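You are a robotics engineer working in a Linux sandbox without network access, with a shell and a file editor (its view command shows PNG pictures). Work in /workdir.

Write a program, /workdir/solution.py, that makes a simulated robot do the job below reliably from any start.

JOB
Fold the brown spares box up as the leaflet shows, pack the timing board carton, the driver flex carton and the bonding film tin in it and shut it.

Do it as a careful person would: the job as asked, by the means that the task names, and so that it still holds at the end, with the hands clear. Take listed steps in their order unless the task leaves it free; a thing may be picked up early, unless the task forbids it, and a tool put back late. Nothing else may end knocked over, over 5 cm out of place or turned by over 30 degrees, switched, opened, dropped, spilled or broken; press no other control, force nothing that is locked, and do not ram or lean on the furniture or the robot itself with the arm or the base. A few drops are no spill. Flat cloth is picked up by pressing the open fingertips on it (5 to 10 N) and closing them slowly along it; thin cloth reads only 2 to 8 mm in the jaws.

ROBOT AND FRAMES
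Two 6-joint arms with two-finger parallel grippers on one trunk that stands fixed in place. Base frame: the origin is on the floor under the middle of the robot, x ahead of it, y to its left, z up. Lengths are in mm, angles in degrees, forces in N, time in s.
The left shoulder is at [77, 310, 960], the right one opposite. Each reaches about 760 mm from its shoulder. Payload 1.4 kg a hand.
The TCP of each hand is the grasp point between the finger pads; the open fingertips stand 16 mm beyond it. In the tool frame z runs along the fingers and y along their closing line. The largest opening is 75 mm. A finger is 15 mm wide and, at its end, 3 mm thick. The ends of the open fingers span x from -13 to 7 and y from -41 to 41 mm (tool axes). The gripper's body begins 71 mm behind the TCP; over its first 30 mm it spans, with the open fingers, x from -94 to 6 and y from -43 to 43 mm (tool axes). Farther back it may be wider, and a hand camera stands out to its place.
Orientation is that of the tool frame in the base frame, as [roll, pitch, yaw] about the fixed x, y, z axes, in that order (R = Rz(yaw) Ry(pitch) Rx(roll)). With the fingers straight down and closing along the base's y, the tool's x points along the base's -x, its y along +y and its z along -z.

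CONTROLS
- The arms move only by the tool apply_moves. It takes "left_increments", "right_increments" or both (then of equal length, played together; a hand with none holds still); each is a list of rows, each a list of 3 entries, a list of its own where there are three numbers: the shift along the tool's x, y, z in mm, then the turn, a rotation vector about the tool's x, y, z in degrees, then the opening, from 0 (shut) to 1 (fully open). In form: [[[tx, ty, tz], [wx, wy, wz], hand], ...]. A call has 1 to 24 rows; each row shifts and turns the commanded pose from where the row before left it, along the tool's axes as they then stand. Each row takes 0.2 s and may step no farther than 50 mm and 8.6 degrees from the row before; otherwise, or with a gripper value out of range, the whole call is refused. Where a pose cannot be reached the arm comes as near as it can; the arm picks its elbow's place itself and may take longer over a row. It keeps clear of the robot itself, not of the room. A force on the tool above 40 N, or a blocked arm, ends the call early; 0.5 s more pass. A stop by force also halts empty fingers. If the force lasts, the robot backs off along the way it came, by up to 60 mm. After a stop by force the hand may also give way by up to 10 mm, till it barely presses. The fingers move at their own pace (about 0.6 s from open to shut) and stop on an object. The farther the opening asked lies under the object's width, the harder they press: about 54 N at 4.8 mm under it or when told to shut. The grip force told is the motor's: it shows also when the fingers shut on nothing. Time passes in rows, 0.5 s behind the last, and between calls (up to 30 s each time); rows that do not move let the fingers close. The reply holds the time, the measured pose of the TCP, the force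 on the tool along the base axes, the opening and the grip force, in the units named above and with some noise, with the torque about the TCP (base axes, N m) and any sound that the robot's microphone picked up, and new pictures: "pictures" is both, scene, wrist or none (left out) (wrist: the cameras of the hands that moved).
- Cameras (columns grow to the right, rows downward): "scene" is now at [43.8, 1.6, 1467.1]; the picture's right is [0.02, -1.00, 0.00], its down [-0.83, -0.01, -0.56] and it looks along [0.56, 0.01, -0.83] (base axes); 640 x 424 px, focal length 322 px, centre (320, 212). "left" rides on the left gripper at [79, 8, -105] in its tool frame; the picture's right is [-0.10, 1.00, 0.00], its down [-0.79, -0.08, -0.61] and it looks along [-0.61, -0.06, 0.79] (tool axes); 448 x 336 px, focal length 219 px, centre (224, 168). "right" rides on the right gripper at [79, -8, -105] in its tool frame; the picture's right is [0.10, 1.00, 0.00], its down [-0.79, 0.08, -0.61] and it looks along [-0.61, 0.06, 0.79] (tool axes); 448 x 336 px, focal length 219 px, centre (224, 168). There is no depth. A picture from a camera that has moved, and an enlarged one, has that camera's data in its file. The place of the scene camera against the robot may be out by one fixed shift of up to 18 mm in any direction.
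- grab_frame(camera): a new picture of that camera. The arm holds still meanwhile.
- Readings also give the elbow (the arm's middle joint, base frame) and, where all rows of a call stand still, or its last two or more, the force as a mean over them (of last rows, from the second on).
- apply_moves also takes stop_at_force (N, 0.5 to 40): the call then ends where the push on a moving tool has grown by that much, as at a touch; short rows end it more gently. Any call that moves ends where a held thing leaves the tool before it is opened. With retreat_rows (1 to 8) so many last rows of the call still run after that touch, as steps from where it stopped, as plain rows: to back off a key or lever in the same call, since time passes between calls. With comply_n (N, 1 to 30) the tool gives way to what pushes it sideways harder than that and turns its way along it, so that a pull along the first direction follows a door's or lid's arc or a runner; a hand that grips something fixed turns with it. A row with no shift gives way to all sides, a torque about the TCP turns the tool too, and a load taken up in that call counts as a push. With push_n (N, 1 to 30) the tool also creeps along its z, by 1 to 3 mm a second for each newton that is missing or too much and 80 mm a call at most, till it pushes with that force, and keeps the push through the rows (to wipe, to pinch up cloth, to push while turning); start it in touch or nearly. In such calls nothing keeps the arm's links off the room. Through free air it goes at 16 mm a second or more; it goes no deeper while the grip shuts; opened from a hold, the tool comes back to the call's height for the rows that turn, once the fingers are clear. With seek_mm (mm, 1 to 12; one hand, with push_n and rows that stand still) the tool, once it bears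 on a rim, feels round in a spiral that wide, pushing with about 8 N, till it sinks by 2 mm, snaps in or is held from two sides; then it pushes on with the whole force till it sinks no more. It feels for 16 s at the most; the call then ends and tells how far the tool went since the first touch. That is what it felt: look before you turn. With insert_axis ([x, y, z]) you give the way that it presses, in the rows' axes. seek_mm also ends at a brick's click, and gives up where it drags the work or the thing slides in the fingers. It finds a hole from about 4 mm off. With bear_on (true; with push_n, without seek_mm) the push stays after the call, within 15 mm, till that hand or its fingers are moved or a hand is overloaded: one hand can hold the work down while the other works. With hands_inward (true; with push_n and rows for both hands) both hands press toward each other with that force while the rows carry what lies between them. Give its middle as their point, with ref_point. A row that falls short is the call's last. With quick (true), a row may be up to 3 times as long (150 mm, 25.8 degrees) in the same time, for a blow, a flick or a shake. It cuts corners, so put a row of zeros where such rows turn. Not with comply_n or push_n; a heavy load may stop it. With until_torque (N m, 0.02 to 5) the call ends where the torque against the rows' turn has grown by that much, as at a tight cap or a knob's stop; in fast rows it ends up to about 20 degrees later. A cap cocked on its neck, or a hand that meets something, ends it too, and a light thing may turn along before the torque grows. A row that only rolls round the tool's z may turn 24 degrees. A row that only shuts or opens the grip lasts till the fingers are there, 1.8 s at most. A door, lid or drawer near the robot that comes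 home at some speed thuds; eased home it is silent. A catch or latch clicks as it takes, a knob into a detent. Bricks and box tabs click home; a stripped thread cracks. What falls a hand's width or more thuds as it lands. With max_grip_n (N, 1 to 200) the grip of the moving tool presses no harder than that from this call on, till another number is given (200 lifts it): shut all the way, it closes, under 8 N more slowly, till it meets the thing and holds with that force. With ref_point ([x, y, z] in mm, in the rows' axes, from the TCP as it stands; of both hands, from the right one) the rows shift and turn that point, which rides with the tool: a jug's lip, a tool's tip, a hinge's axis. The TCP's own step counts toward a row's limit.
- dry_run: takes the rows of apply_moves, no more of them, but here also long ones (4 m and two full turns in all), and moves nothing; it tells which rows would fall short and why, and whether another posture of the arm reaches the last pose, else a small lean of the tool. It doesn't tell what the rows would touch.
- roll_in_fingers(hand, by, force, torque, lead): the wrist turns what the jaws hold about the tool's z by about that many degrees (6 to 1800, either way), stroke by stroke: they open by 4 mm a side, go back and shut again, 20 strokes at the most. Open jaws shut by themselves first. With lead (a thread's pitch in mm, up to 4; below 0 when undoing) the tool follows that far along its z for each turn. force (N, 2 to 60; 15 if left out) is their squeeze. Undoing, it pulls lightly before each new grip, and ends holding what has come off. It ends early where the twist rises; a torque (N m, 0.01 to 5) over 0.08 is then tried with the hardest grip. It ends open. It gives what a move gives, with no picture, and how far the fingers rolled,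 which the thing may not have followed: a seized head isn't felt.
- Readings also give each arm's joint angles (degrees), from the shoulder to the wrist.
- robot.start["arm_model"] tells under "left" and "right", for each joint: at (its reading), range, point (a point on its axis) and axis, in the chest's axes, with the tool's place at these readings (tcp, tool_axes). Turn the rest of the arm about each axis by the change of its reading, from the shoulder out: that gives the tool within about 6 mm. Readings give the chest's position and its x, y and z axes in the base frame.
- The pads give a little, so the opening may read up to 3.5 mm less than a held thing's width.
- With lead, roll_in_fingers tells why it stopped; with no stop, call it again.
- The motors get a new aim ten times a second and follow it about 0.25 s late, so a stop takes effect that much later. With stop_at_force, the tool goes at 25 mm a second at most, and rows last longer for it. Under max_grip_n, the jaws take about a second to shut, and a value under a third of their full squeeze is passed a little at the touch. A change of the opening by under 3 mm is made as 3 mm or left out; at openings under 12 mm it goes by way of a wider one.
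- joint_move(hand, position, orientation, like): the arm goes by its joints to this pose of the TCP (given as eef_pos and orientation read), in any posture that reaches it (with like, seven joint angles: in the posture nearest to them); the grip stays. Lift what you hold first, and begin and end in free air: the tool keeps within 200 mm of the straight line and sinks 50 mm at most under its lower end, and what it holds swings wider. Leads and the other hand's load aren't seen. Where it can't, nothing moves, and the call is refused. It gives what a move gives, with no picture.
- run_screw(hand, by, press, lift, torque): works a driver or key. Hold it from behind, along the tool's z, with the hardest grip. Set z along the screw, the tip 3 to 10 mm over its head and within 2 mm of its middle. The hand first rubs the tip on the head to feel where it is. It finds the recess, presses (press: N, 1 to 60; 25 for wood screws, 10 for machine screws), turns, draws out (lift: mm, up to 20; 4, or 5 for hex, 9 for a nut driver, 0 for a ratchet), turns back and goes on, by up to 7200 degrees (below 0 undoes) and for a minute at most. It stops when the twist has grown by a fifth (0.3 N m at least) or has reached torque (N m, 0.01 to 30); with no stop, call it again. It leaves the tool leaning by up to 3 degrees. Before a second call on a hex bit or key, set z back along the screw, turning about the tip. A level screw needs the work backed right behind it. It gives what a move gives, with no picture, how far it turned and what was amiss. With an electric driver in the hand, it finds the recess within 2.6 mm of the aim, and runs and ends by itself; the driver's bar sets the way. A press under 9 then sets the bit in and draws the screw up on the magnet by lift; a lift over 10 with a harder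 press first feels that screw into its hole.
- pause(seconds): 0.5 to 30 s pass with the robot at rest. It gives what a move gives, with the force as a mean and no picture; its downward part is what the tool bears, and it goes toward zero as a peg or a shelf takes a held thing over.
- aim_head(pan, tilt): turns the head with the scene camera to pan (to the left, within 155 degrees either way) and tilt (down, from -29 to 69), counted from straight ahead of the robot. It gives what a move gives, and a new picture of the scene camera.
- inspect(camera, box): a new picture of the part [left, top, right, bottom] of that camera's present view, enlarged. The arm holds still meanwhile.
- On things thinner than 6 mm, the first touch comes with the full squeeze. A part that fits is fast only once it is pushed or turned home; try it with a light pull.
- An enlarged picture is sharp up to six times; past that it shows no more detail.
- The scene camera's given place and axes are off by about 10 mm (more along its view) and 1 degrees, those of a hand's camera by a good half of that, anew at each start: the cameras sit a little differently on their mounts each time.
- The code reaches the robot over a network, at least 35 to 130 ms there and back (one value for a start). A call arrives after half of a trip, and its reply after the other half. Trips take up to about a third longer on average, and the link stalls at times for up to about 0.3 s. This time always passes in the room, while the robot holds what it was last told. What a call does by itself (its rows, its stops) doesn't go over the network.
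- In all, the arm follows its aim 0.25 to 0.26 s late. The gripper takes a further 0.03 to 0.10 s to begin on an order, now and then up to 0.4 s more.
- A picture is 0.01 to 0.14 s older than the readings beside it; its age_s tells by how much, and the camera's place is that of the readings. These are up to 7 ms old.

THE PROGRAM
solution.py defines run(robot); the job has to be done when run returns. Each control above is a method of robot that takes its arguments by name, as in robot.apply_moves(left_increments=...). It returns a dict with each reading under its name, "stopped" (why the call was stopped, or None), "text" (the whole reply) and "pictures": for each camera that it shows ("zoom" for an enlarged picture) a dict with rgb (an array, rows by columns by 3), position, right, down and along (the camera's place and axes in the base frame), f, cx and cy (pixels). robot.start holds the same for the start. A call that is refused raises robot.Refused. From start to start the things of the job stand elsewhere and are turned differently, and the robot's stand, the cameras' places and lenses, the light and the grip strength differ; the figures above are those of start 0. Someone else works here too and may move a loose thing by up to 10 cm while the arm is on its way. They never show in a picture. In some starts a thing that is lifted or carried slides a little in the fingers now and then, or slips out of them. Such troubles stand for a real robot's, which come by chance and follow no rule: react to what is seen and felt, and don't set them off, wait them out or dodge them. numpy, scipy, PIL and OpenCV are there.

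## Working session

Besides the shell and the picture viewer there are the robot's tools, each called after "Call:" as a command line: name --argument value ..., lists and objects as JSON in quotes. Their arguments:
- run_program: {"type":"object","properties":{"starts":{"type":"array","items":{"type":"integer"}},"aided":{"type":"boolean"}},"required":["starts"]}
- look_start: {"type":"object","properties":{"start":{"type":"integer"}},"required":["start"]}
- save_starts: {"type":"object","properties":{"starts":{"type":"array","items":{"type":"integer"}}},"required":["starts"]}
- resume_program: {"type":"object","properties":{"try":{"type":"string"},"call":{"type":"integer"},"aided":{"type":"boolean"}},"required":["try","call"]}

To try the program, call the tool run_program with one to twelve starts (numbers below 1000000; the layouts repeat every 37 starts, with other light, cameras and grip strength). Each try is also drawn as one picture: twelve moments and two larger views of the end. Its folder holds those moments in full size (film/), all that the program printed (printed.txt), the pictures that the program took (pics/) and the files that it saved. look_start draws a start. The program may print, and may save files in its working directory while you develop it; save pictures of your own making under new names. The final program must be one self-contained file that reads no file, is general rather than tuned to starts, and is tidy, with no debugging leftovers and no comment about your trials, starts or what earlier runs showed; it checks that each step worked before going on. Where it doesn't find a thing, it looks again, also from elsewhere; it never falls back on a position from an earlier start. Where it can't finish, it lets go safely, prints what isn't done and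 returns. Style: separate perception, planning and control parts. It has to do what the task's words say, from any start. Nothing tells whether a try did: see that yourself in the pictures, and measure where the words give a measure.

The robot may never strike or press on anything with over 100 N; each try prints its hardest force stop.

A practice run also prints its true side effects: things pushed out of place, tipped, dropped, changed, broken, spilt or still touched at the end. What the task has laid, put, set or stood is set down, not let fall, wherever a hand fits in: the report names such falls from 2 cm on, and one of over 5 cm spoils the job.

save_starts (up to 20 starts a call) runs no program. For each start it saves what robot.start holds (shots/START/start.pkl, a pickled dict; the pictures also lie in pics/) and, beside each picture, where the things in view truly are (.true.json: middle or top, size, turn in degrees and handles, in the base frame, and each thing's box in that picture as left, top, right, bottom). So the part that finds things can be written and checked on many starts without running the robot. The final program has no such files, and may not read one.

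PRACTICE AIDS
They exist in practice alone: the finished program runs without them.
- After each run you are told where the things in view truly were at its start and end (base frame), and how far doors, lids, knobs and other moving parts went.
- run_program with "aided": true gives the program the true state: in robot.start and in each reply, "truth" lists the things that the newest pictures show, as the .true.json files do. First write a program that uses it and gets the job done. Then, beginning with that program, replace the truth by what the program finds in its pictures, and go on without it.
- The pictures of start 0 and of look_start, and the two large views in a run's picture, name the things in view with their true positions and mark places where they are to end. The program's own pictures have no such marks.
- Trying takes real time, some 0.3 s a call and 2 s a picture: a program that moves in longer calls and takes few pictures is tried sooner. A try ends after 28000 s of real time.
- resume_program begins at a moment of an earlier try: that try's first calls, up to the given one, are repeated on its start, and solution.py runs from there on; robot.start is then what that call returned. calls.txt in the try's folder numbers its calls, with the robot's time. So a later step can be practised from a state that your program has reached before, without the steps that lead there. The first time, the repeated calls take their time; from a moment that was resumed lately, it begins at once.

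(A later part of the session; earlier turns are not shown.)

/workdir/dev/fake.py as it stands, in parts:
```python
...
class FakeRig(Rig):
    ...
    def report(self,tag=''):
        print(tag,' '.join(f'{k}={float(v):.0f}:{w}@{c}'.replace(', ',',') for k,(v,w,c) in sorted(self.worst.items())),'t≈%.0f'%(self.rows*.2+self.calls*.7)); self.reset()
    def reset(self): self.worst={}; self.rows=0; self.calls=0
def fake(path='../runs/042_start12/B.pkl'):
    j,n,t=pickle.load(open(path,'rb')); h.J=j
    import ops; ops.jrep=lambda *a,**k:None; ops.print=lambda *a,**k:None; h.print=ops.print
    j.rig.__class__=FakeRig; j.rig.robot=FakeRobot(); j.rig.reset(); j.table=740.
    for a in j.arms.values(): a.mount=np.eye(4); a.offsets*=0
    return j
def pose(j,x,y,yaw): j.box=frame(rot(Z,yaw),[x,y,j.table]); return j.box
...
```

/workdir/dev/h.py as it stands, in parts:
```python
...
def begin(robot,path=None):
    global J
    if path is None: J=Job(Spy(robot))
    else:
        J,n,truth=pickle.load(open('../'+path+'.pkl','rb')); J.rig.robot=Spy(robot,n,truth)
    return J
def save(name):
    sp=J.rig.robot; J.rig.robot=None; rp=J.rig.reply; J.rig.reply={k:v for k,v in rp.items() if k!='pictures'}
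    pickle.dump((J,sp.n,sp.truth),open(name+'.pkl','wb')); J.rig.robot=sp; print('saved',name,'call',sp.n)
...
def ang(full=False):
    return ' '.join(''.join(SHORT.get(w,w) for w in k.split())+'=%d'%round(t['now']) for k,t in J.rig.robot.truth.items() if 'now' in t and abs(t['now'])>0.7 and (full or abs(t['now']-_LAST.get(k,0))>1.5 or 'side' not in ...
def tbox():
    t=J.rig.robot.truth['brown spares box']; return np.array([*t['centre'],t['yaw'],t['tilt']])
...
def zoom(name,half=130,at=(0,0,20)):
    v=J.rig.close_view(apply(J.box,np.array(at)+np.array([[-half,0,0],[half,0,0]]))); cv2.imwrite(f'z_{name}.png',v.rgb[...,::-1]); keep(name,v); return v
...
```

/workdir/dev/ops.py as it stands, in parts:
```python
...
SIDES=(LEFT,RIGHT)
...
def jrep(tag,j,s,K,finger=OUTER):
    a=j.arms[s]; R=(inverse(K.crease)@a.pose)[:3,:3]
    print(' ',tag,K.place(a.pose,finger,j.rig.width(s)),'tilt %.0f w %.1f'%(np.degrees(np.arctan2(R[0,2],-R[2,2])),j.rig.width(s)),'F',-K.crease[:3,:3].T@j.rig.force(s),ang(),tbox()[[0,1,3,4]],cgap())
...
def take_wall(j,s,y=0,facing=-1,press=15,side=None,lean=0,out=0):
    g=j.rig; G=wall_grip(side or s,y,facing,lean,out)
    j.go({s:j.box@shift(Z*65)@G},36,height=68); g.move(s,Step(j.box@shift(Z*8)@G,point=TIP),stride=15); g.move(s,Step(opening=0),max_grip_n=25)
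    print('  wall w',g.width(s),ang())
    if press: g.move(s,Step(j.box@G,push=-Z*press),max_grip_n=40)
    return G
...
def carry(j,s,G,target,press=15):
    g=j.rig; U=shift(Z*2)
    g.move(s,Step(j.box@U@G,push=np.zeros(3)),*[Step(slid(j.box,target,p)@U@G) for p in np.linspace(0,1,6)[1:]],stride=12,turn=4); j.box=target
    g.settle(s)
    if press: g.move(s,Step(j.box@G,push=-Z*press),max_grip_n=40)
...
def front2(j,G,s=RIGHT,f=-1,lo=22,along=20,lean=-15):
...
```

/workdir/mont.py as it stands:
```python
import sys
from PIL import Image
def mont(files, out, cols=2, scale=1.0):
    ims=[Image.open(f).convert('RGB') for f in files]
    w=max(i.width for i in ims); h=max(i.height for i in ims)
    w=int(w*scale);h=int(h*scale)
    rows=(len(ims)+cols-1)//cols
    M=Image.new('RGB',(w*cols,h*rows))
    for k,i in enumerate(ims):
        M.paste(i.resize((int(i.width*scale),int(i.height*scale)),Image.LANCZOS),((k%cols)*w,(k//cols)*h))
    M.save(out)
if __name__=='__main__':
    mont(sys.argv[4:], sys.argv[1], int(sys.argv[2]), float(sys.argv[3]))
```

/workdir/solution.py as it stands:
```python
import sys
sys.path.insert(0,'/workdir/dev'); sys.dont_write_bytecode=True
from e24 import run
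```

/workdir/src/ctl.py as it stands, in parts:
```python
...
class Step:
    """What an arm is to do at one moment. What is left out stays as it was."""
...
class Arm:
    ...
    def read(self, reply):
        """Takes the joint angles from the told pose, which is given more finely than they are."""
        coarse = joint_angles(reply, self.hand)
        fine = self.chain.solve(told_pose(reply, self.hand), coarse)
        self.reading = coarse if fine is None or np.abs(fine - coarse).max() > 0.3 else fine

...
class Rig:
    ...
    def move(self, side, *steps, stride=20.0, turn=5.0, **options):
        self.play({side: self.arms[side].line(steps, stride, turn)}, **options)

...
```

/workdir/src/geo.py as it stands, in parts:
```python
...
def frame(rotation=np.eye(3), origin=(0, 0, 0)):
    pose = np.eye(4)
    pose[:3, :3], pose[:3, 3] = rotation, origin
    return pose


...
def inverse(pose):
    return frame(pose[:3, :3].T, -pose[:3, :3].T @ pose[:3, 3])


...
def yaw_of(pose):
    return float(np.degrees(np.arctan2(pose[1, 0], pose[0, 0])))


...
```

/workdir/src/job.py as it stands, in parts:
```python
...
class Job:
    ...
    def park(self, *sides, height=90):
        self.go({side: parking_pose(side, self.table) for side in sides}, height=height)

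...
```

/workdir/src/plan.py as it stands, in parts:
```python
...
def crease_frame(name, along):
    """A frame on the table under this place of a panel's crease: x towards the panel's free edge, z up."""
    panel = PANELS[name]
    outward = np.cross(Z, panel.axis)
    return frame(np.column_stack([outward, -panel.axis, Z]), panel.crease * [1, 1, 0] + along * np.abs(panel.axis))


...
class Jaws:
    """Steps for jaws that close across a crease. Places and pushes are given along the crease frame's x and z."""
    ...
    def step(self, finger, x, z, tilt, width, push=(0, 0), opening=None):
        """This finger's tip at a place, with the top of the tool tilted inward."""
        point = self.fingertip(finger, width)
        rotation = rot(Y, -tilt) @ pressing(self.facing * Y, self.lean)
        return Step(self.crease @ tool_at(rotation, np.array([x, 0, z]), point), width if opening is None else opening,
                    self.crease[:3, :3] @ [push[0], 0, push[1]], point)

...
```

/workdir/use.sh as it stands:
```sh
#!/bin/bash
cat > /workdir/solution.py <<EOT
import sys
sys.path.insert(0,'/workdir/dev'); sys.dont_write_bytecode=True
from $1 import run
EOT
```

```bash
cd /workdir; cat src/see.py dev/fake.py dev/t15.py; ls runs | tail -5; ls runs/052_start12; ls start0 start0/pics
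```

```text
from blank import *

# =============================================================================
# Perception
# =============================================================================


class View:
    """A picture with its camera."""

    def __init__(self, picture):
        self.rgb = np.asarray(picture['rgb'])
        self.focal = picture['f']
        self.centre = np.array([picture['cx'], picture['cy']]) - 0.5
        self.pose = frame(orthonormal(picture['right'], picture['down'], picture['along']), picture['position'])
        colours = self.rgb.astype(np.float32)
        self.brown = cv2.GaussianBlur(colours[..., 0] - colours[..., 2], (0, 0), 0.7)
        dark = ndimage.binary_opening(self.rgb.max(2) < 70, iterations=3)
        self.robot = ndimage.binary_dilation(dark, iterations=4).astype(np.float32)

    def project(self, points, camera=None):
        seen = apply(inverse(self.pose if camera is None else camera), points)
        return self.centre + self.focal * seen[..., :2] / np.maximum(seen[..., 2:], 1)

    def plan(self, image, xs, ys, height):
        """The image as seen from straight above, on a level plane."""
        x, y = np.meshgrid(xs, ys, indexing='ij')
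        pixels = self.project(np.stack([x, y, np.full_like(x, height)], -1)).astype(np.float32)
        return cv2.remap(image, pixels[..., 0], pixels[..., 1], cv2.INTER_LINEAR)


def sample(image, pixels, outside=np.nan):
    return ndimage.map_coordinates(image, [pixels[..., 1], pixels[..., 0]], order=1, cval=outside)


def card_mask(view):
    """Where the picture has the colour of the card."""
    red, green, blue = cv2.GaussianBlur(view.rgb.astype(np.float32), (0, 0), 0.8).transpose(2, 0, 1) + 1
    warm = np.log(red / blue)
    lit = green > 45
    warm -= np.median(warm[lit])
    return (lit & (warm > 0.3) & (green > blue) & (red > green)).astype(np.float32)


def search_blank(view, height):
    """The pose of the flat blank whose outline best matches the card colour, and how much of it is seen."""
    cell, reach = 5.0, 320.0
    xs, ys = np.arange(-200, 1100, cell), np.arange(-900, 900, cell)
    card = view.plan(card_mask(view), xs, ys, height)
    size = int(2 * reach / cell) + 1
    best = (-np.inf, None, 0.0)
    for yaw in range(0, 360, 3):
        shape = np.zeros((size, size), np.uint8)
        for panel in PANELS.values():
            corners = (panel.outline @ rot(Z, yaw)[:2, :2].T + reach) / cell
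            cv2.fillPoly(shape, [np.int32(corners[:, ::-1] * 16)], 1, shift=4)
        cover = cv2.matchTemplate(card, np.float32(shape), cv2.TM_CCORR)
        row, column = np.unravel_index(cover.argmax(), cover.shape)
        if cover.max() > best[0]:
            pose = frame(rot(Z, yaw), [xs[row] + reach, ys[column] + reach, height])
            best = (cover.max(), pose, cover.max() / shape.sum())
    return best[1:]


def rim_hits(view, rim, camera, reach):
    """Where the card ends in the picture near each rim point: pixels, normals there, and which were found."""
    pixels = view.project(rim.points, camera)
    tangents = view.project(rim.points + rim.tangents, camera) - pixels
    normals = np.c_[tangents[:, 1], -tangents[:, 0]] / (np.linalg.norm(tangents, axis=1)[:, None] + 1e-9)
    normals *= np.sign((normals * (view.project(rim.points + rim.normals, camera) - pixels)).sum(1))[:, None]
    offsets = np.arange(-reach - 1, reach + 1.01, 0.5)
    profiles = sample(view.brown, pixels[:, None] + offsets[None, :, None] * normals[:, None])
    drops = np.nan_to_num(profiles[:, :-4] - profiles[:, 4:])
    peak = np.clip(drops.argmax(1), 1, drops.shape[1] - 2)
    before, at, after = (drops[np.arange(len(peak)), peak + k] for k in (-1, 0, 1))
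    fine = np.clip(0.5 * (before - after) / np.minimum(before - 2 * at + after, -1e-6), -1, 1)
    hits = pixels + (offsets[peak + 2] + 0.5 * fine)[:, None] * normals
    found = np.isfinite(profiles).all(1) & (at > 8) & (at >= before) & (at >= after)
    found &= sample(view.robot, hits, 1) < 0.1
    return hits, normals, found & ~(rim.narrow & (reach > 3))


def fit_rim(view, rim, camera, move, damping, reaches):
    """Moves the camera, given in the box frame, till the rim lies on the card's edges in the picture.

    Returns the camera's pose, the covariance of the move's numbers, and how many points fit.
    """
    for reach in reaches:
        hits, normals, found = rim_hits(view, rim, camera, reach)
        if found.sum() < 15:
            return camera, None, 0

        def misses(change):
            return ((view.project(rim.points[found], move(camera, change)) - hits[found]) * normals[found]).sum(1)

        change = np.zeros(len(damping))
        for turn in range(8):
            miss = misses(change)
            slopes = np.array([(misses(change + step) - miss) / 1e-3 for step in np.eye(len(change)) * 1e-3]).T
            weights = 1 / (1 + (miss / max(0.3, 0.5 * reach * 0.7 ** turn)) ** 2) ** 2
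            information = slopes.T @ (slopes * weights[:, None]) + np.diag(damping) * (0.001 if reach < 7 else 0.03)
            change -= np.linalg.solve(information, slopes.T @ (weights * miss))
        fitting = int((np.abs(misses(change)) < 1).sum())
        camera = move(camera, change)
    return camera, np.linalg.inv(information), fitting


def locate_camera(view, box, reaches=(30, 20, 12, 8, 5, 3, 2, 2)):
    """The true pose of the camera from the flat blank in its picture, its covariance, and how many points fit."""
    camera, covariance, fitting = fit_rim(view, BLANK_RIM, inverse(box) @ view.pose,
                                          lambda pose, twist: pose @ nudge(twist), [1, 1, 1, 9, 9, 9], reaches)
    return box @ camera, covariance, fitting


def locate_box(view, box, rim, reaches=(20, 12, 8, 5, 3, 2, 2)):
    """The pose of the box on the table, near a guess, and the share of the rim that fits."""
    def slide(pose, change):
        return frame(rot(Z, change[2]), [*change[:2], 0]) @ pose

    camera, _, fitting = fit_rim(view, rim, inverse(box) @ view.pose, slide, [1, 1, 4], reaches)
    return view.pose @ inverse(camera), fitting / len(rim.points)
"""Kinematic stand-in for the robot: margins only."""
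import h
from h import *
import ctl
class FakeRobot:
    truth={'brown spares box':dict(centre=[0,0,0],yaw=0,tilt=0)}; n=0
    def pause(s,**k): return None
class FakeRig(Rig):
    worst=None; folds=None; ignore={}
    def play(self,paths,**o):
        for k in range(max(map(len,paths.values()))):
            for side,path in paths.items():
                a=self.arms[side]; st=path[min(k,len(path)-1)]; a.command=a.command_for(st)
                a.reading=a.command-(a.lead+a.trim+a.chain.torques(st.angles,st.point,st.push)/STIFFNESS)
                self.reply[a.hand+'_grip_width']=float(st.opening)
                for q in (a.command,a.reading):
                    m=np.minimum(q-a.chain.low,a.chain.high-q); self.low('joint'+a.hand[0],round(m.min(),1),int(m.argmin())); self.low('elbow'+a.hand[0],round(q[2]),0)
                    self.low('trunk',round(a.chain.trunk_margin(q,st.opening)),a.hand[0])
                self.low('strain',-round(np.abs(a.command-a.reading)[3:].max()),a.hand[0])
            L,R=self.arms[LEFT],self.arms[RIGHT]
            self.low('gap',*min(gap(L.command,R.command),gap(L.reading,R.reading),gap(L.command,R.reading),gap(L.reading,R.command)))
            self.rows+=1; self.reply['clock']+=.2
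            if self.folds is not None:
                for side in paths:
                    a=self.arms[side]; self.low('box'+a.hand[0],*clearance(a.aim,a.goal.opening,side,h.J.box,self.folds,self.ignore.get(side,())))
        self.calls+=1
    def low(self,k,v,who):
        if k not in self.worst or v<self.worst[k][0]: self.worst[k]=(v,who,self.calls)
    def settle(self,*a,**k): pass
    def note(self,r): pass
    def report(self,tag=''):
        print(tag,' '.join(f'{k}={float(v):.0f}:{w}@{c}'.replace(', ',',') for k,(v,w,c) in sorted(self.worst.items())),'t≈%.0f'%(self.rows*.2+self.calls*.7)); self.reset()
    def reset(self): self.worst={}; self.rows=0; self.calls=0
def fake(path='../runs/042_start12/B.pkl'):
    j,n,t=pickle.load(open(path,'rb')); h.J=j
    import ops; ops.jrep=lambda *a,**k:None; ops.print=lambda *a,**k:None; h.print=ops.print
    j.rig.__class__=FakeRig; j.rig.robot=FakeRobot(); j.rig.reset(); j.table=740.
    for a in j.arms.values(): a.mount=np.eye(4); a.offsets*=0
    return j
def pose(j,x,y,yaw): j.box=frame(rot(Z,yaw),[x,y,j.table]); return j.box
def hand_points(w,side):
    P=[]
    for b in (0,5,10,18,28,40,55,70,87):
        th=np.interp(b,[0,28,80,87],[2.5,5.5,24,26]); lo=-5.5-b*np.tan(np.radians(40))
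        for x in np.linspace(lo,6.5,2+int(b/10)):
            for sg in (1,-1):
                for y in (w/2,min(w/2+th,max(43,w/2+3))): P.append([x,sg*y,16-b])
    for z in (-71,-101):
        for x in np.linspace(-94,6,6):
            for y in np.linspace(-43,43,5): P.append([x,y,z])
    for dx in (-14,14):
        for dy in (-14,14):
            for dz in (-14,14): P.append([79+dx,-side*8+dy,-105+dz])
    P+= [[x,0,-105] for x in (20,40,60)]
    return np.array(P)
def poly_dist(outline,Q):
    a=outline; b=np.roll(a,-1,0); d=b-a; q=Q[:,None,:2]-a
    t=np.clip((q*d).sum(2)/(d*d).sum(1),0,1); e=np.linalg.norm(q-t[...,None]*d,axis=2).min(1)
    ins=(((a[:,1]>Q[:,1:2])!=(b[:,1]>Q[:,1:2]))&(Q[:,0:1]<a[:,0]+(Q[:,1:2]-a[:,1])*d[:,0]/np.where(d[:,1]==0,1e-9,d[:,1]))).sum(1)%2==1
    return np.hypot(np.where(ins,0,e),Q[:,2]-CARD/2)-CARD/2
def clearance(pose,w,side,box,folds,ignore=()):
    P=apply(inverse(box)@pose,hand_points(w,side)); PP=panel_poses(folds); o=[(P[30:,2].min(),'table')] if 'table' not in ignore else []
    for n,p in PANELS.items():
        if n in ignore or apply(PP[n],np.c_[p.outline,np.full(len(p.outline),CARD/2)])[:,2].max()<4: continue
        o.append((poly_dist(p.outline,apply(inverse(PP[n]),P)).min(),n))
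    d,n=min(o or [(99,'')],key=lambda x:x[0]); return round(float(d)),n
from fake import *
from ops import *
import ops; ops.zoom=lambda *a:0
j=fake(); g=j.rig; a=j.arms[RIGHT]
for x in (345,355,365,380):
  try:
    pose(j,x,0,-90); print(x,[(n,ear_range(j,n,RIGHT)) for n in ('back ear','front ear')])
    j.park(*SIDES); hold(j,LEFT,lid_hold(j,LEFT),-12*Z); g.reset(); ears2(j,RIGHT,-13); g.report('ears')
  except Trouble as e: print(e)
for B in ((425,-20,-55),(405,-20,-55),(425,0,-70),(430,0,-90)):
  try:
    j=fake(); g=j.rig; pose(j,362,0,-90); j.park(*SIDES); g.reset()
    G=take_wall(j,LEFT,10,-1,0); carry(j,LEFT,G,frame(rot(Z,B[2]),[*B[:2],740]),0)
    F=front2(j,G); g.report(str(B)); roll2(j,F); g.report()
  except Trouble as e: print(e)
048_start12
049_start12
050_start12
051_start12
052_start12
calls.txt
film
film.png
front.pkl
log.txt
pics
printed.txt
solution.py
text.txt
tray.pkl
v_down.pkl
v_flat.pkl
v_lifted.pkl
v_tray.pkl
z_down.png
z_flat.png
z_lifted.png
z_tray.png
start0:
pics

start0/pics:
000_left.json
000_left.png
000_right.json
000_right.png
000_scene.json
000_scene.png
```

View /workdir/start0/pics/000_scene.png

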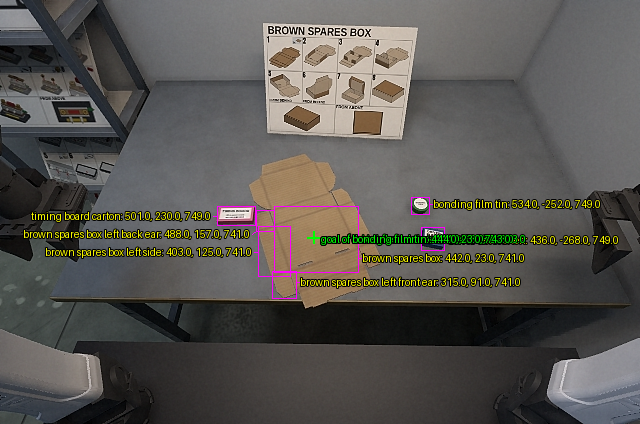

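```bash
cd /workdir; cat runs/052_start12/printed.txt | cut -c1-220; python3 mont.py tmp/m.png 3 0.6 runs/052_start12/z_flat.png runs/052_start12/z_down.png runs/052_start12/z_tray.png
```

```text
  lifted [111.3   1.7] tilt -22 w 0.0 F [-0.6 -1.3 -1. ] Lfear=83 Lside=84 Rfear=83 Rside=88 b=1 Lbear=74 Rbear=74 Llidwing=1 [438. -15. -53.   3.] (164, (5, 5))
  under [83.3  2.5] tilt -23 w 0.0 F [-7.   0.4 -0.2] b=2 Llidwing=1 [437. -11. -51.   3.] (108, (5, 5))
[-92.3  15.6  15.9]
  down [67.4 20.8] tilt -26 w 0.0 F [-7.1 -1.   0.6] f=11 top=11 inner=10 Lside=91 Llidwing=1 [439.  -6. -49.   0.] (109, (5, 4))
[-94.8  16.2   9.1]
  scooped [51.9 46.8] tilt -27 w 0.0 F [-4.1  0.1  1.8] f=26 top=14 inner=13 Llidwing=1 [440.  -6. -49.   0.] (109, (5, 4))
  upright [ 4.1 80.1] tilt -10 w 0.0 F [-3.6  1.2 -0.3] f=69 top=9 inner=8 Lfear=89 Rfear=87 Rside=85 Llidwing=1 [439.  -6. -49.   0.] (70, (1, 4))
saved front call 204
  r up [-31.8  88.5] tilt -11 w 0.0 F [-4.6  0.2 -0.4] f=91 top=11 inner=9 Rfear=90 Llidwing=1 [439.  -6. -49.   0.] (40, (1, 4))
  r 45 [-46.7  80. ] tilt -6 w 0.0 F [-4.7 -0.  -1.6] f=91 top=30 inner=13 Llidwing=1 [439.  -6. -49.   0.] (22, (1, 5))
  r 80 [-55.9  55.7] tilt -5 w 0.0 F [ 0.5  0.7 -3.9] f=88 top=71 inner=12 Rfear=92 Llidwing=1 [439.  -6. -49.   0.] (22, (1, 5))
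  r 90 [-53.7  48. ] tilt -4 w 0.0 F [-0.8  0.1 -7.8] f=85 top=82 inner=16 Rfear=89 Rside=88 Llidwing=1 [439.  -7. -49.   0.] (29, (1, 5))
  r open [-77.3  47.6] tilt -1 w 49.8 F [ 4.8 -0.6 -7.9] f=77 top=93 inner=15 Rside=90 Llidwing=1 [431. -16. -53.   0.] (36, (1, 5))
  r down [-64.7  53.9] tilt -8 w 42.9 F [  4.6   0.4 -12.4] f=70 top=94 inner=14 Llidwing=1 [431. -16. -53.   0.] (66, (1, 5))
  r down2 [-57.1  52.9] tilt -8 w 34.8 F [  3.   -1.8 -16. ] f=71 top=94 inner=14 Llidwing=1 [431. -16. -53.   0.] (67, (1, 5))
  r shut [-34.6  49.1] tilt -7 w 10.2 F [-0.6 -2.9 -7.5] f=73 top=94 inner=14 Rfear=96 Llidwing=1 [431. -16. -53.   0.] (57, (1, 5))
  r shut2 [-25.   47.7] tilt -6 w 0.0 F [ 0.5 -1.9 -6.8] f=74 top=94 inner=14 Rfear=100 Llidwing=1 [431. -16. -53.   0.] (57, (1, 5))
f=44 top=55 inner=5 Lfear=88 Lside=91 Rfear=84 Rside=88 Lbear=73 Rbear=74
saved tray call 218
```

View /workdir/tmp/m.png

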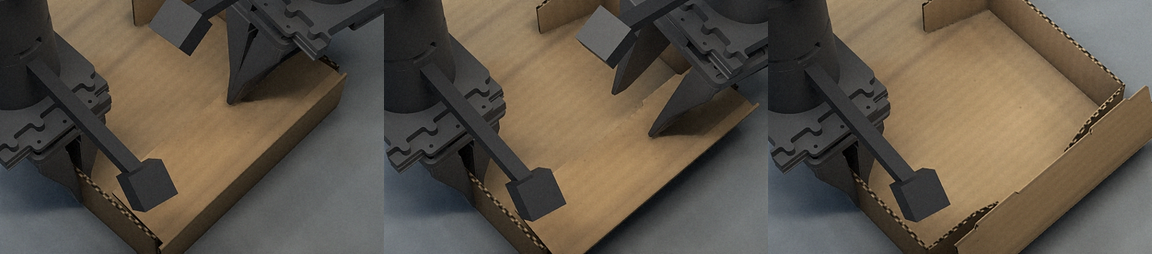

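```bash
cd /workdir; cat >> dev/ops.py <<'EOF'
def follow(j,h,G):
    p=j.arms[h].pose; R=(p@inverse(G))[:3,:3]; R=rot(Z,yaw_of(R)); o=p[:3,3]-R@G[:3,3]; j.box=frame(R,[*o[:2],j.table])
    print('  follow',j.box[:2,3],round(yaw_of(j.box),1),tbox())
def roll3(j,G,s=RIGHT,f=-1,along=20,lean=-15):
    g=j.rig; follow(j,-s,G); F=Jaws(j.box@crease_frame('front',along),f,lean); j.F=F
    S=lambda x,z,t,p=(0,0),w=58,o=None:F.step(INNER,x,z,t,w,p,o)
    g.move(s,*[S(10-w/5,79,-8+w/20,(-3,0),w) for w in np.linspace(0,58,9)[1:]],stride=8); jrep('r open',j,s,F,INNER)
    g.move(s,S(-10,80,-3,(-6,0)),stride=8); jrep('r up',j,s,F,INNER)
    g.move(s,S(-24,72,0,(-6,-4)),stride=6); jrep('r 45',j,s,F,INNER)
    g.move(s,S(-36,56,-5,(-4,-7)),stride=6); jrep('r 80',j,s,F,INNER)
    g.move(s,S(-38,49,-15,(-3,-8)),stride=6); jrep('r 90',j,s,F,INNER); zoom('flat')
    g.move(s,S(-38,49,-15,(-3,-8),44,30),Step(),max_grip_n=4); jrep('r close',j,s,F,INNER)
    g.move(s,S(-38,46,-15,(-3,-12),42,20),S(-36,38,-12,(-3,-12),40,20),stride=3); jrep('r down',j,s,F,INNER)
    g.move(s,S(-30,24,-5,(-2,-6),32,10),stride=4); jrep('r down2',j,s,F,INNER); zoom('down')
    g.move(s,F.step(0,-3,16,0,0,(-2,0)),stride=5,max_grip_n=15); jrep('r shut',j,s,F,INNER)
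    g.move(s,F.step(0,-3,14,0,0),max_grip_n=200); jrep('r shut2',j,s,F,INNER)
    return F
EOF
cat > dev/t18.py <<'EOF'
from fake import *
from ops import *
import ops; ops.zoom=lambda *a,**k:0
for B in ((425,-20,-55),(414,-9,-49),(425,0,-70)):
  try:
    j=fake(); g=j.rig; pose(j,362,0,-90); j.park(*SIDES); g.reset()
    G=take_wall(j,LEFT,10,-1,0); carry(j,LEFT,G,frame(rot(Z,B[2]),[*B[:2],740]),0)
    F=front2(j,G); g.report(str(B)); roll3(j,G); g.report()
  except Trouble as e: print(e)
EOF
cat > dev/e25.py <<'EOF'
from ops import *
def run(robot):
    j=begin(robot,'052_start12/front'); g=j.rig; G=j.G
    F=roll3(j,G); s=RIGHT
    g.move(s,F.step(0,-3,14,0,40),F.step(0,-3,14,0,40),F.step(0,-3,70,0,40)); j.park(RIGHT); zoom('tray'); print(ang(True)); save('tray')
EOF
cd dev; python3 t18.py; cd ..; ./use.sh e25
```

```text
(425, -20, -55) elbowl=88:0@0 elbowr=106:0@4 gap=68:(1,5)@9 jointl=17:3@0 jointr=17:3@4 strain=-8:r@7 trunk=33:r@5 t≈24
 elbowr=94:0@2 gap=21:(5,5)@7 jointr=38:3@2 strain=-8:r@3 trunk=148:r@6 t≈14
(414, -9, -49) elbowl=88:0@0 elbowr=103:0@9 gap=69:(1,5)@9 jointl=17:3@0 jointr=17:3@4 strain=-7:r@7 trunk=34:r@5 t≈25
 elbowr=91:0@2 gap=21:(5,5)@6 jointr=35:3@2 strain=-8:r@3 trunk=141:r@6 t≈14
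(425, 0, -70) elbowl=85:0@3 elbowr=106:0@4 gap=67:(1,5)@9 jointl=17:3@0 jointr=14:5@4 strain=-9:r@7 trunk=17:r@5 t≈25
 elbowr=102:0@2 gap=26:(5,5)@7 jointr=18:5@0 strain=-8:r@1 trunk=125:r@0 t≈14
```

Call:
resume_program --try "052_start12" --call 204 --aided true

```text
start 12: the program ran to its end; ended at 406 s after 15 calls; force stops 0; side effects: spares left side is still touched; picture: runs/053_start12/film.png
truly, at the start (base frame, mm): brown spares box middle [407.0, 56.0, 741.0], turned -94.0 degrees; timing board carton middle [461.0, 271.0, 749.0], turned -92.0 degrees; brown spares box inside top [408.0, 56.0, 743.0], turned -94.0 degrees; driver flex carton middle [341.0, -255.0, 749.0], turned -70.0 degrees; bonding film tin middle [511.0, -257.0, 749.0], turned -98.0 degrees; brown spares box front wall middle [315.0, 63.0, 741.0], turned to -0.0 degrees (shut 90.0, open 0.0); brown spares box wall top middle [289.0, 65.0, 741.0], turned to -0.0 degrees (shut 90.0, open 0.0); brown spares box inner wall middle [264.0, 66.0, 741.0], turned to 0.0 degrees (shut 90.0, open 0.0); brown spares box left front ear middle [321.0, 172.0, 741.0], turned to -0.0 degrees (shut 90.0, open 0.0); brown spares box left side middle [415.0, 165.0, 741.0], turned to 0.0 degrees (shut 90.0, open 0.0); brown spares box right front ear middle [304.0, -46.0, 741.0], turned to -0.0 degrees (shut 90.0, open 0.0); brown spares box right side middle [398.0, -53.0, 741.0], turned to 0.0 degrees (shut 90.0, open 0.0); brown spares box back wall middle [498.0, 49.0, 741.0], turned to -0.0 degrees (shut 90.0, open 0.0); brown spares box left back ear middle [506.0, 158.0, 741.0], turned to 0.0 degrees (shut 90.0, open 0.0); brown spares box right back ear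 middle [489.0, -60.0, 741.0], turned to 0.0 degrees (shut 90.0, open 0.0); brown spares box lid middle [584.0, 43.0, 741.0], turned to 0.0 degrees (shut 90.0, open 0.0)
truly, at the end (base frame, mm): brown spares box middle [436.0, -10.0, 741.0], turned -51.0 degrees; timing board carton middle [461.0, 271.0, 749.0], turned -92.0 degrees; brown spares box inside top [437.0, -9.0, 743.0], turned -51.0 degrees; driver flex carton middle [341.0, -255.0, 749.0], turned -70.0 degrees; bonding film tin middle [511.0, -257.0, 749.0], turned -98.0 degrees; brown spares box left side middle [382.0, 56.0, 764.0], turned to 92.0 degrees (shut 90.0, open 0.0); brown spares box left front ear middle [348.0, -8.0, 763.0], turned to 88.6 degrees (shut 90.0, open 0.0); brown spares box back wall middle [507.0, 48.0, 742.0], turned to 0.3 degrees (shut 90.0, open 0.0); brown spares box inner wall middle [376.0, -59.0, 795.0], turned to 56.7 degrees (shut 90.0, open 0.0); brown spares box front wall middle [372.0, -63.0, 759.0], turned to 51.3 degrees (shut 90.0, open 0.0); brown spares box wall top middle [361.0, -72.0, 780.0], turned to 42.1 degrees (shut 90.0, open 0.0); brown spares box right back ear middle [532.0, -12.0, 765.0], turned to 73.5 degrees (shut 90.0, open 0.0); brown spares box right front ear middle [421.0, -99.0, 765.0], turned to 85.5 degrees (shut 90.0, open 0.0); brown spares box right side middle [492.0, -77.0, 764.0], turned to 87.8 degrees (shut 90.0, open 0.0); brown spares box left lid wing middle [513.0, 181.0, 742.0], turned to 0.7 degrees (shut 90.0, open 0.0); brown spares box lid middle [574.0, 103.0, 742.0], turned to -0.2 degrees (shut 90.0, open 0.0)
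truly, parts that move: brown spares box front wall turns from 90 (shut) to 0 (open) degrees: -0 at the start, -0.3 to 90.7 on the way, 51.3 at the end; brown spares box wall top turns from 90 (shut) to 0 (open) degrees: -0 at the start, -0 to 77.6 on the way, 42.1 at the end; brown spares box inner wall turns from 90 (shut) to 0 (open) degrees: 0 at the start, 0 to 110.4 on the way, 56.7 at the end; brown spares box left front ear turns from 90 (shut) to 0 (open) degrees: -0 at the start, -0 to 90.1 on the way, 88.6 at the end; brown spares box left side turns from 90 (shut) to 0 (open) degrees: 0 at the start, 0 to 92 on the way, 92 at the end; brown spares box right front ear turns from 90 (shut) to 0 (open) degrees: -0 at the start, -0 to 94.5 on the way, 85.5 at the end; brown spares box right side turns from 90 (shut) to 0 (open) degrees: 0 at the start, 0 to 88.3 on the way, 87.8 at the end; brown spares box back wall turns from 90 (shut) to 0 (open) degrees: -0 at the start, -0 to 1.5 on the way, 0.3 at the end
  follow [449.9  -7.9] -51.7 [439.  -6. 741. -49.   0.]
  r open [-14.  86.] tilt -8 w 58.2 F [ 0.7 -0.1 -0.2] f=91 top=9 inner=7 Lfear=90 Lside=92 Rfear=90 Rside=85 Lbear=74 Rbear=74 Llidwing=1 [439.  -6. -49.   0.] (74, (1, 4))
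  r up [-21.7  81.4] tilt -6 w 58.2 F [-5.9  0.8  0.4] f=91 top=18 inner=12 Llidwing=1 [439.  -6. -49.   0.] (45, (1, 4))
  r 45 [-36.8  69.4] tilt -3 w 58.2 F [-4.9  0.2 -2.3] f=91 top=45 inner=13 Rfear=93 Llidwing=1 [439.  -6. -49.   0.] (34, (1, 5))
  r 80 [-44.2  51.7] tilt -6 w 58.2 F [-2.6 -0.1 -5.2] f=90 top=67 inner=20 Rfear=94 Llidwing=1 [439.  -6. -49.   0.] (47, (1, 5))
  r 90 [-44.3  46.9] tilt -16 w 58.5 F [ 1.4  1.2 -4.9] f=90 top=69 inner=28 Llidwing=1 [439.  -6. -49.   0.] (76, (1, 5))
  r close [-43.2  43.7] tilt -16 w 46.5 F [-2.6 -0.7 -5.7] f=90 top=71 inner=31 Rside=87 Llidwing=1 [439.  -7. -49.   0.] (66, (1, 5))
  r down [-30.5  16.5] tilt -11 w 26.7 F [ 1.7  1.5 -2.2] f=88 top=78 inner=75 Rfear=89 Llidwing=1 [439.  -8. -49.   0.] (65, (5, 5))
  r down2 [-25.4  12.4] tilt -5 w 21.6 F [-2.5  1.5 -3.3] f=88 top=77 inner=85 Llidwing=1 [439.  -8. -49.   0.] (44, (1, 5))
  r shut [-18.9  11.8] tilt -2 w 15.6 F [-2.3 -0.2  2.1] f=89 top=76 inner=94 [438.  -8. -49.   0.] (37, (1, 5))
  r shut2 [-10.5  12. ] tilt -1 w 8.7 F [-0.3 -1.9 -0.1] f=90 top=70 inner=110 [437.  -9. -50.   0.] (45, (1, 5))
f=51 top=42 inner=57 Lfear=89 Lside=92 Rfear=86 Rside=88 Lbear=74 Rbear=74
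saved tray call 219
```

```bash
cd /workdir; grep -il "click\|sound\|heard" runs/*/text.txt | head; tail -22 runs/053_start12/text.txt | cut -c1-200; python3 mont.py tmp/m.png 3 0.6 runs/053_start12/z_flat.png runs/053_start12/z_down.png runs/053_start12/z_tray.png
```

```text
--- 218
clock: 405.6
left_eef_pos: [382.3, 63.2, 762.5]
left_orientation: [176.5, -1.0, -144.4]
left_contact_force: [1.9, 4.5, 28.9]
left_moment: [0.06, -0.15, 0.2]
left_grip_width: 2.4
left_grip_force: 25.7
left_joint angles: [30.7, 48.3, 0.0, 87.6, 47.8, 90.5, 66.3]
left_elbow: [247.0, 188.9, 1136.1]
right_eef_pos: [247.8, -450.2, 959.8]
right_orientation: [179.9, 2.8, -178.9]
right_contact_force: [0.8, 0.0, 1.1]
right_moment: [0.07, 0.01, -0.03]
right_grip_width: 39.9
right_grip_force: 0.1
right_joint angles: [-33.8, -1.0, 0.0, 109.8, 69.0, 88.3, -34.8]
right_elbow: [73.1, -307.9, 1224.1]
right joints allow a turn about the tool's z of: [160.0, -80.0]
chest position: [-0.3, 0.1, 959.9]
chest axes: [[1.0, 0.0, 0.0003], [0.0, 1.0, 0.0], [-0.0003, 0.0, 1.0]]
head pan, tilt: [-6.8, 61.0
```

View /workdir/tmp/m.png

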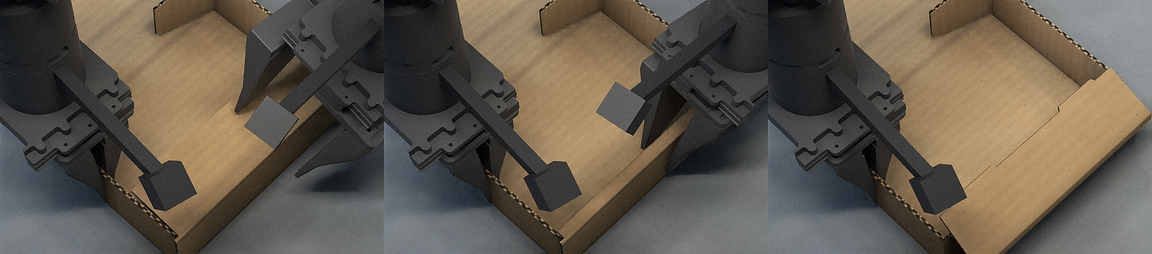

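```bash
cd /workdir; cat >> dev/ops.py <<'EOF'
def roll4(j,G,s=RIGHT,f=-1,along=20,lean=-15):
    g=j.rig; follow(j,-s,G); F=Jaws(j.box@crease_frame('front',along),f,lean); j.F=F
    S=lambda x,z,t,p=(0,0),w=58,o=None:F.step(INNER,x,z,t,w,p,o)
    g.move(s,*[S(10-w/5,73,-8+w/20,(-3,0),w) for w in np.linspace(0,54,9)[1:]],stride=8); jrep('r open',j,s,F,INNER)
    g.move(s,S(-8,75,-3,(-7,0),54),stride=8); jrep('r up',j,s,F,INNER)
    g.move(s,S(-20,69,0,(-7,-5),54),stride=6); jrep('r 45',j,s,F,INNER)
    g.move(s,S(-31,55,-5,(-5,-9),54),stride=6); jrep('r 80',j,s,F,INNER)
    g.move(s,S(-33,49,-15,(-4,-9),54),stride=6); jrep('r 90',j,s,F,INNER)
    g.move(s,S(-33,49,-15,(-3,-9),40,26),Step(),max_grip_n=4); jrep('r close',j,s,F,INNER)
    g.move(s,S(-32,44,-15,(-3,-12),38,20),stride=3); jrep('r down',j,s,F,INNER)
    g.move(s,S(-24,32,-8,(-2,-6),28,10),stride=4); jrep('r down2',j,s,F,INNER)
    g.move(s,F.step(0,-6,28,0,0,(-2,-3)),Step(),Step(),stride=5,max_grip_n=15); jrep('r shut',j,s,F,INNER)
    g.move(s,Step(),Step(),Step()); jrep('r shut',j,s,F,INNER)
    g.move(s,F.step(0,-4,22,0,0,(-2,-12)),stride=2); jrep('r slide',j,s,F,INNER)
    g.move(s,F.step(0,-4,16,0,0,(-2,-16)),stride=2); jrep('r slide',j,s,F,INNER)
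    g.move(s,F.step(0,-4,12,0,0,(-2,-22)),stride=2,max_grip_n=22); jrep('r slide',j,s,F,INNER)
    g.move(s,F.step(0,-4,8,0,0,(-2,-25)),stride=2); jrep('r slide',j,s,F,INNER)
    g.move(s,F.step(0,-4,10,0,0,(0,-5)),stride=2,max_grip_n=200); jrep('r hard',j,s,F,INNER)
    return F
EOF
sed -i 's/roll3/roll4/' dev/e25.py
```

```text
(no output)
```

Call:
resume_program --try "052_start12" --call 204 --aided true

```text
start 12: the program ran to its end; ended at 412 s after 18 calls; force stops 0; side effects: spares left side is still touched; picture: runs/054_start12/film.png
truly, at the start (base frame, mm): brown spares box middle [407.0, 56.0, 741.0], turned -94.0 degrees; timing board carton middle [461.0, 271.0, 749.0], turned -92.0 degrees; brown spares box inside top [408.0, 56.0, 743.0], turned -94.0 degrees; driver flex carton middle [341.0, -255.0, 749.0], turned -70.0 degrees; bonding film tin middle [511.0, -257.0, 749.0], turned -98.0 degrees; brown spares box front wall middle [315.0, 63.0, 741.0], turned to -0.0 degrees (shut 90.0, open 0.0); brown spares box wall top middle [289.0, 65.0, 741.0], turned to -0.0 degrees (shut 90.0, open 0.0); brown spares box inner wall middle [264.0, 66.0, 741.0], turned to 0.0 degrees (shut 90.0, open 0.0); brown spares box left front ear middle [321.0, 172.0, 741.0], turned to -0.0 degrees (shut 90.0, open 0.0); brown spares box left side middle [415.0, 165.0, 741.0], turned to 0.0 degrees (shut 90.0, open 0.0); brown spares box right front ear middle [304.0, -46.0, 741.0], turned to -0.0 degrees (shut 90.0, open 0.0); brown spares box right side middle [398.0, -53.0, 741.0], turned to 0.0 degrees (shut 90.0, open 0.0); brown spares box back wall middle [498.0, 49.0, 741.0], turned to -0.0 degrees (shut 90.0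, open 0.0); brown spares box left back ear middle [506.0, 158.0, 741.0], turned to 0.0 degrees (shut 90.0, open 0.0); brown spares box right back ear middle [489.0, -60.0, 741.0], turned to 0.0 degrees (shut 90.0, open 0.0); brown spares box lid middle [584.0, 43.0, 741.0], turned to 0.0 degrees (shut 90.0, open 0.0)
truly, at the end (base frame, mm): brown spares box middle [438.0, -9.0, 741.0], turned -50.0 degrees; timing board carton middle [461.0, 271.0, 749.0], turned -92.0 degrees; brown spares box inside top [439.0, -8.0, 743.0], turned -50.0 degrees; driver flex carton middle [341.0, -255.0, 749.0], turned -70.0 degrees; bonding film tin middle [511.0, -257.0, 749.0], turned -98.0 degrees; brown spares box left side middle [383.0, 57.0, 764.0], turned to 92.0 degrees (shut 90.0, open 0.0); brown spares box left front ear middle [350.0, -8.0, 763.0], turned to 88.5 degrees (shut 90.0, open 0.0); brown spares box back wall middle [508.0, 50.0, 742.0], turned to 0.2 degrees (shut 90.0, open 0.0); brown spares box inner wall middle [379.0, -58.0, 793.0], turned to 59.0 degrees (shut 90.0, open 0.0); brown spares box front wall middle [374.0, -63.0, 759.0], turned to 51.2 degrees (shut 90.0, open 0.0); brown spares box wall top middle [363.0, -71.0, 780.0], turned to 43.2 degrees (shut 90.0, open 0.0); brown spares box right back ear middle [534.0, -11.0, 765.0], turned to 73.6 degrees (shut 90.0, open 0.0); brown spares box right front ear middle [423.0, -98.0, 765.0], turned to 85.5 degrees (shut 90.0, open 0.0); brown spares box right side middle [494.0, -76.0, 764.0], turned to 87.9 degrees (shut 90.0, open 0.0); brown spares box left lid wing middle [513.0, 183.0, 742.0], turned to 0.7 degrees (shut 90.0, open 0.0); brown spares box lid middle [575.0, 105.0, 742.0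], turned to -0.1 degrees (shut 90.0, open 0.0)
truly, parts that move: brown spares box front wall turns from 90 (shut) to 0 (open) degrees: -0 at the start, -0 to 90.7 on the way, 51.2 at the end; brown spares box wall top turns from 90 (shut) to 0 (open) degrees: -0 at the start, -0 to 78.3 on the way, 43.2 at the end; brown spares box inner wall turns from 90 (shut) to 0 (open) degrees: 0 at the start, 0 to 109.6 on the way, 59 at the end; brown spares box left front ear turns from 90 (shut) to 0 (open) degrees: -0 at the start, -0 to 90.1 on the way, 88.5 at the end; brown spares box left side turns from 90 (shut) to 0 (open) degrees: 0 at the start, 0 to 92 on the way, 92 at the end; brown spares box right front ear turns from 90 (shut) to 0 (open) degrees: -0 at the start, -0 to 94.5 on the way, 85.5 at the end; brown spares box right side turns from 90 (shut) to 0 (open) degrees: 0 at the start, 0 to 88.3 on the way, 87.9 at the end; brown spares box back wall turns from 90 (shut) to 0 (open) degrees: -0 at the start, -0 to 0.3 on the way, 0.2 at the end
  follow [449.9  -7.9] -51.7 [439.  -6. 741. -49.   0.]
  r open [-11.4  80.9] tilt -8 w 54.3 F [-0.1 -0.4 -1.5] f=91 top=8 inner=6 Lfear=90 Lside=92 Rfear=90 Rside=85 Lbear=74 Rbear=74 Llidwing=1 [439.  -6. -49.   0.] (73, (1, 4))
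  r up [-23.8  79.3] tilt -6 w 54.0 F [-3.8  0.2  0. ] f=91 top=23 inner=12 Llidwing=1 [439.  -6. -49.   0.] (41, (1, 4))
  r 45 [-38.9  66.6] tilt -4 w 54.3 F [-4.5  0.3 -2.3] f=91 top=51 inner=12 Rfear=93 Llidwing=1 [439.  -6. -49.   0.] (33, (1, 5))
  r 80 [-45.5  49.6] tilt -8 w 54.3 F [-2.3  0.3 -5.3] f=90 top=67 inner=24 Llidwing=1 [439.  -6. -49.   0.] (49, (1, 5))
  r 90 [-45.8  47.6] tilt -17 w 54.6 F [ 1.9  1.2 -3.7] f=90 top=69 inner=27 Llidwing=1 [439.  -6. -49.   0.] (77, (1, 5))
  r close [-42.8  42.8] tilt -16 w 42.0 F [-1.9 -0.4 -6. ] f=89 top=74 inner=30 Rside=87 Llidwing=1 [439.  -7. -49.   0.] (70, (1, 5))
  r down [-36.2  33.7] tilt -16 w 32.7 F [ 1.9 -0.1 -5.6] f=89 top=75 inner=52 Llidwing=1 [439.  -7. -49.   0.] (69, (5, 5))
  r down2 [-26.8  24.7] tilt -9 w 23.7 F [-3.2  1.1 -2.5] f=88 top=78 inner=72 Rfear=89 Llidwing=1 [439.  -7. -49.   0.] (55, (1, 5))
  r shut [-18.   22.7] tilt -1 w 14.1 F [-4.1  0.4 -1.6] f=89 top=76 inner=93 Llidwing=1 [439.  -8. -49.   0.] (36, (1, 5))
  r shut [-17.8  22.9] tilt -1 w 13.8 F [-3.3  0.6 -1.2] f=89 top=76 inner=93 [439.  -8. -49.   0.] (36, (1, 5))
  r slide [-18.7  22.1] tilt -2 w 13.8 F [ -0.4   0.7 -14.4] f=89 top=76 inner=93 [439.  -8. -49.   0.] (50, (1, 5))
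  r slide [-19.3  20.6] tilt -2 w 14.1 F [ -0.4  -0.  -18.5] f=89 top=76 inner=93 [439.  -8. -49.   0.] (51, (5, 5))
  r slide [-20.   20.7] tilt -2 w 13.8 F [ -1.5  -1.  -26.9] f=89 top=76 inner=94 [439.  -8. -49.   0.] (49, (5, 5))
  r slide [-17.   17.2] tilt -2 w 13.8 F [ -2.2  -0.5 -30.1] f=89 top=76 inner=94 [439.  -8. -49.   0.] (49, (5, 5))
  r hard [-12.8  19.5] tilt -1 w 8.7 F [ 1.8 -0.6 -7.6] f=90 top=70 inner=110 [438.  -9. -50.   0.] (49, (1, 5))
f=51 top=43 inner=59 Lfear=88 Lside=92 Rfear=86 Rside=88 Lbear=74 Rbear=74
saved tray call 222
```

```bash
cd /workdir; python3 - <<'EOF'
s=open('dev/ops.py').read()
i=s.index("    g.move(s,F.step(0,-6,28,0,0,(-2,-3)),Step(),Step()")
s=s[:i]+"    return F\n"
open('dev/ops.py','w').write(s)
EOF
cat > dev/e25.py <<'EOF'
from ops import *
def run(robot):
    j=begin(robot,'052_start12/front'); g=j.rig; G=j.G
    F=roll4(j,G); s=RIGHT; save('rolled'); R=lambda t:jrep(t,j,s,F,INNER)
    g.move(s,F.step(0,-8,26,0,0,(-2,0)),stride=5,max_grip_n=15); R('15')
    g.move(s,Step(),Step(),max_grip_n=30); R('30')
    g.move(s,Step(),Step(),max_grip_n=200); R('hard'); zoom('hard',60,(20,-60,20))
    for n,z,p in ((30,24,10),(20,22,18),(14,18,18),(10,14,14),(7,10,10)):
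        g.move(s,F.step(0,-8,z,0,0,(-1,-p)),Step(),Step(),stride=2,max_grip_n=n); R('slide %d'%n)
    g.move(s,F.step(0,-8,14,0,0),F.step(0,-8,14,0,40),F.step(0,-8,14,0,40),F.step(0,-3,70,0,40)); j.park(RIGHT); zoom('tray'); print(ang(True)); save('tray')
EOF
```

```text
(no output)
```

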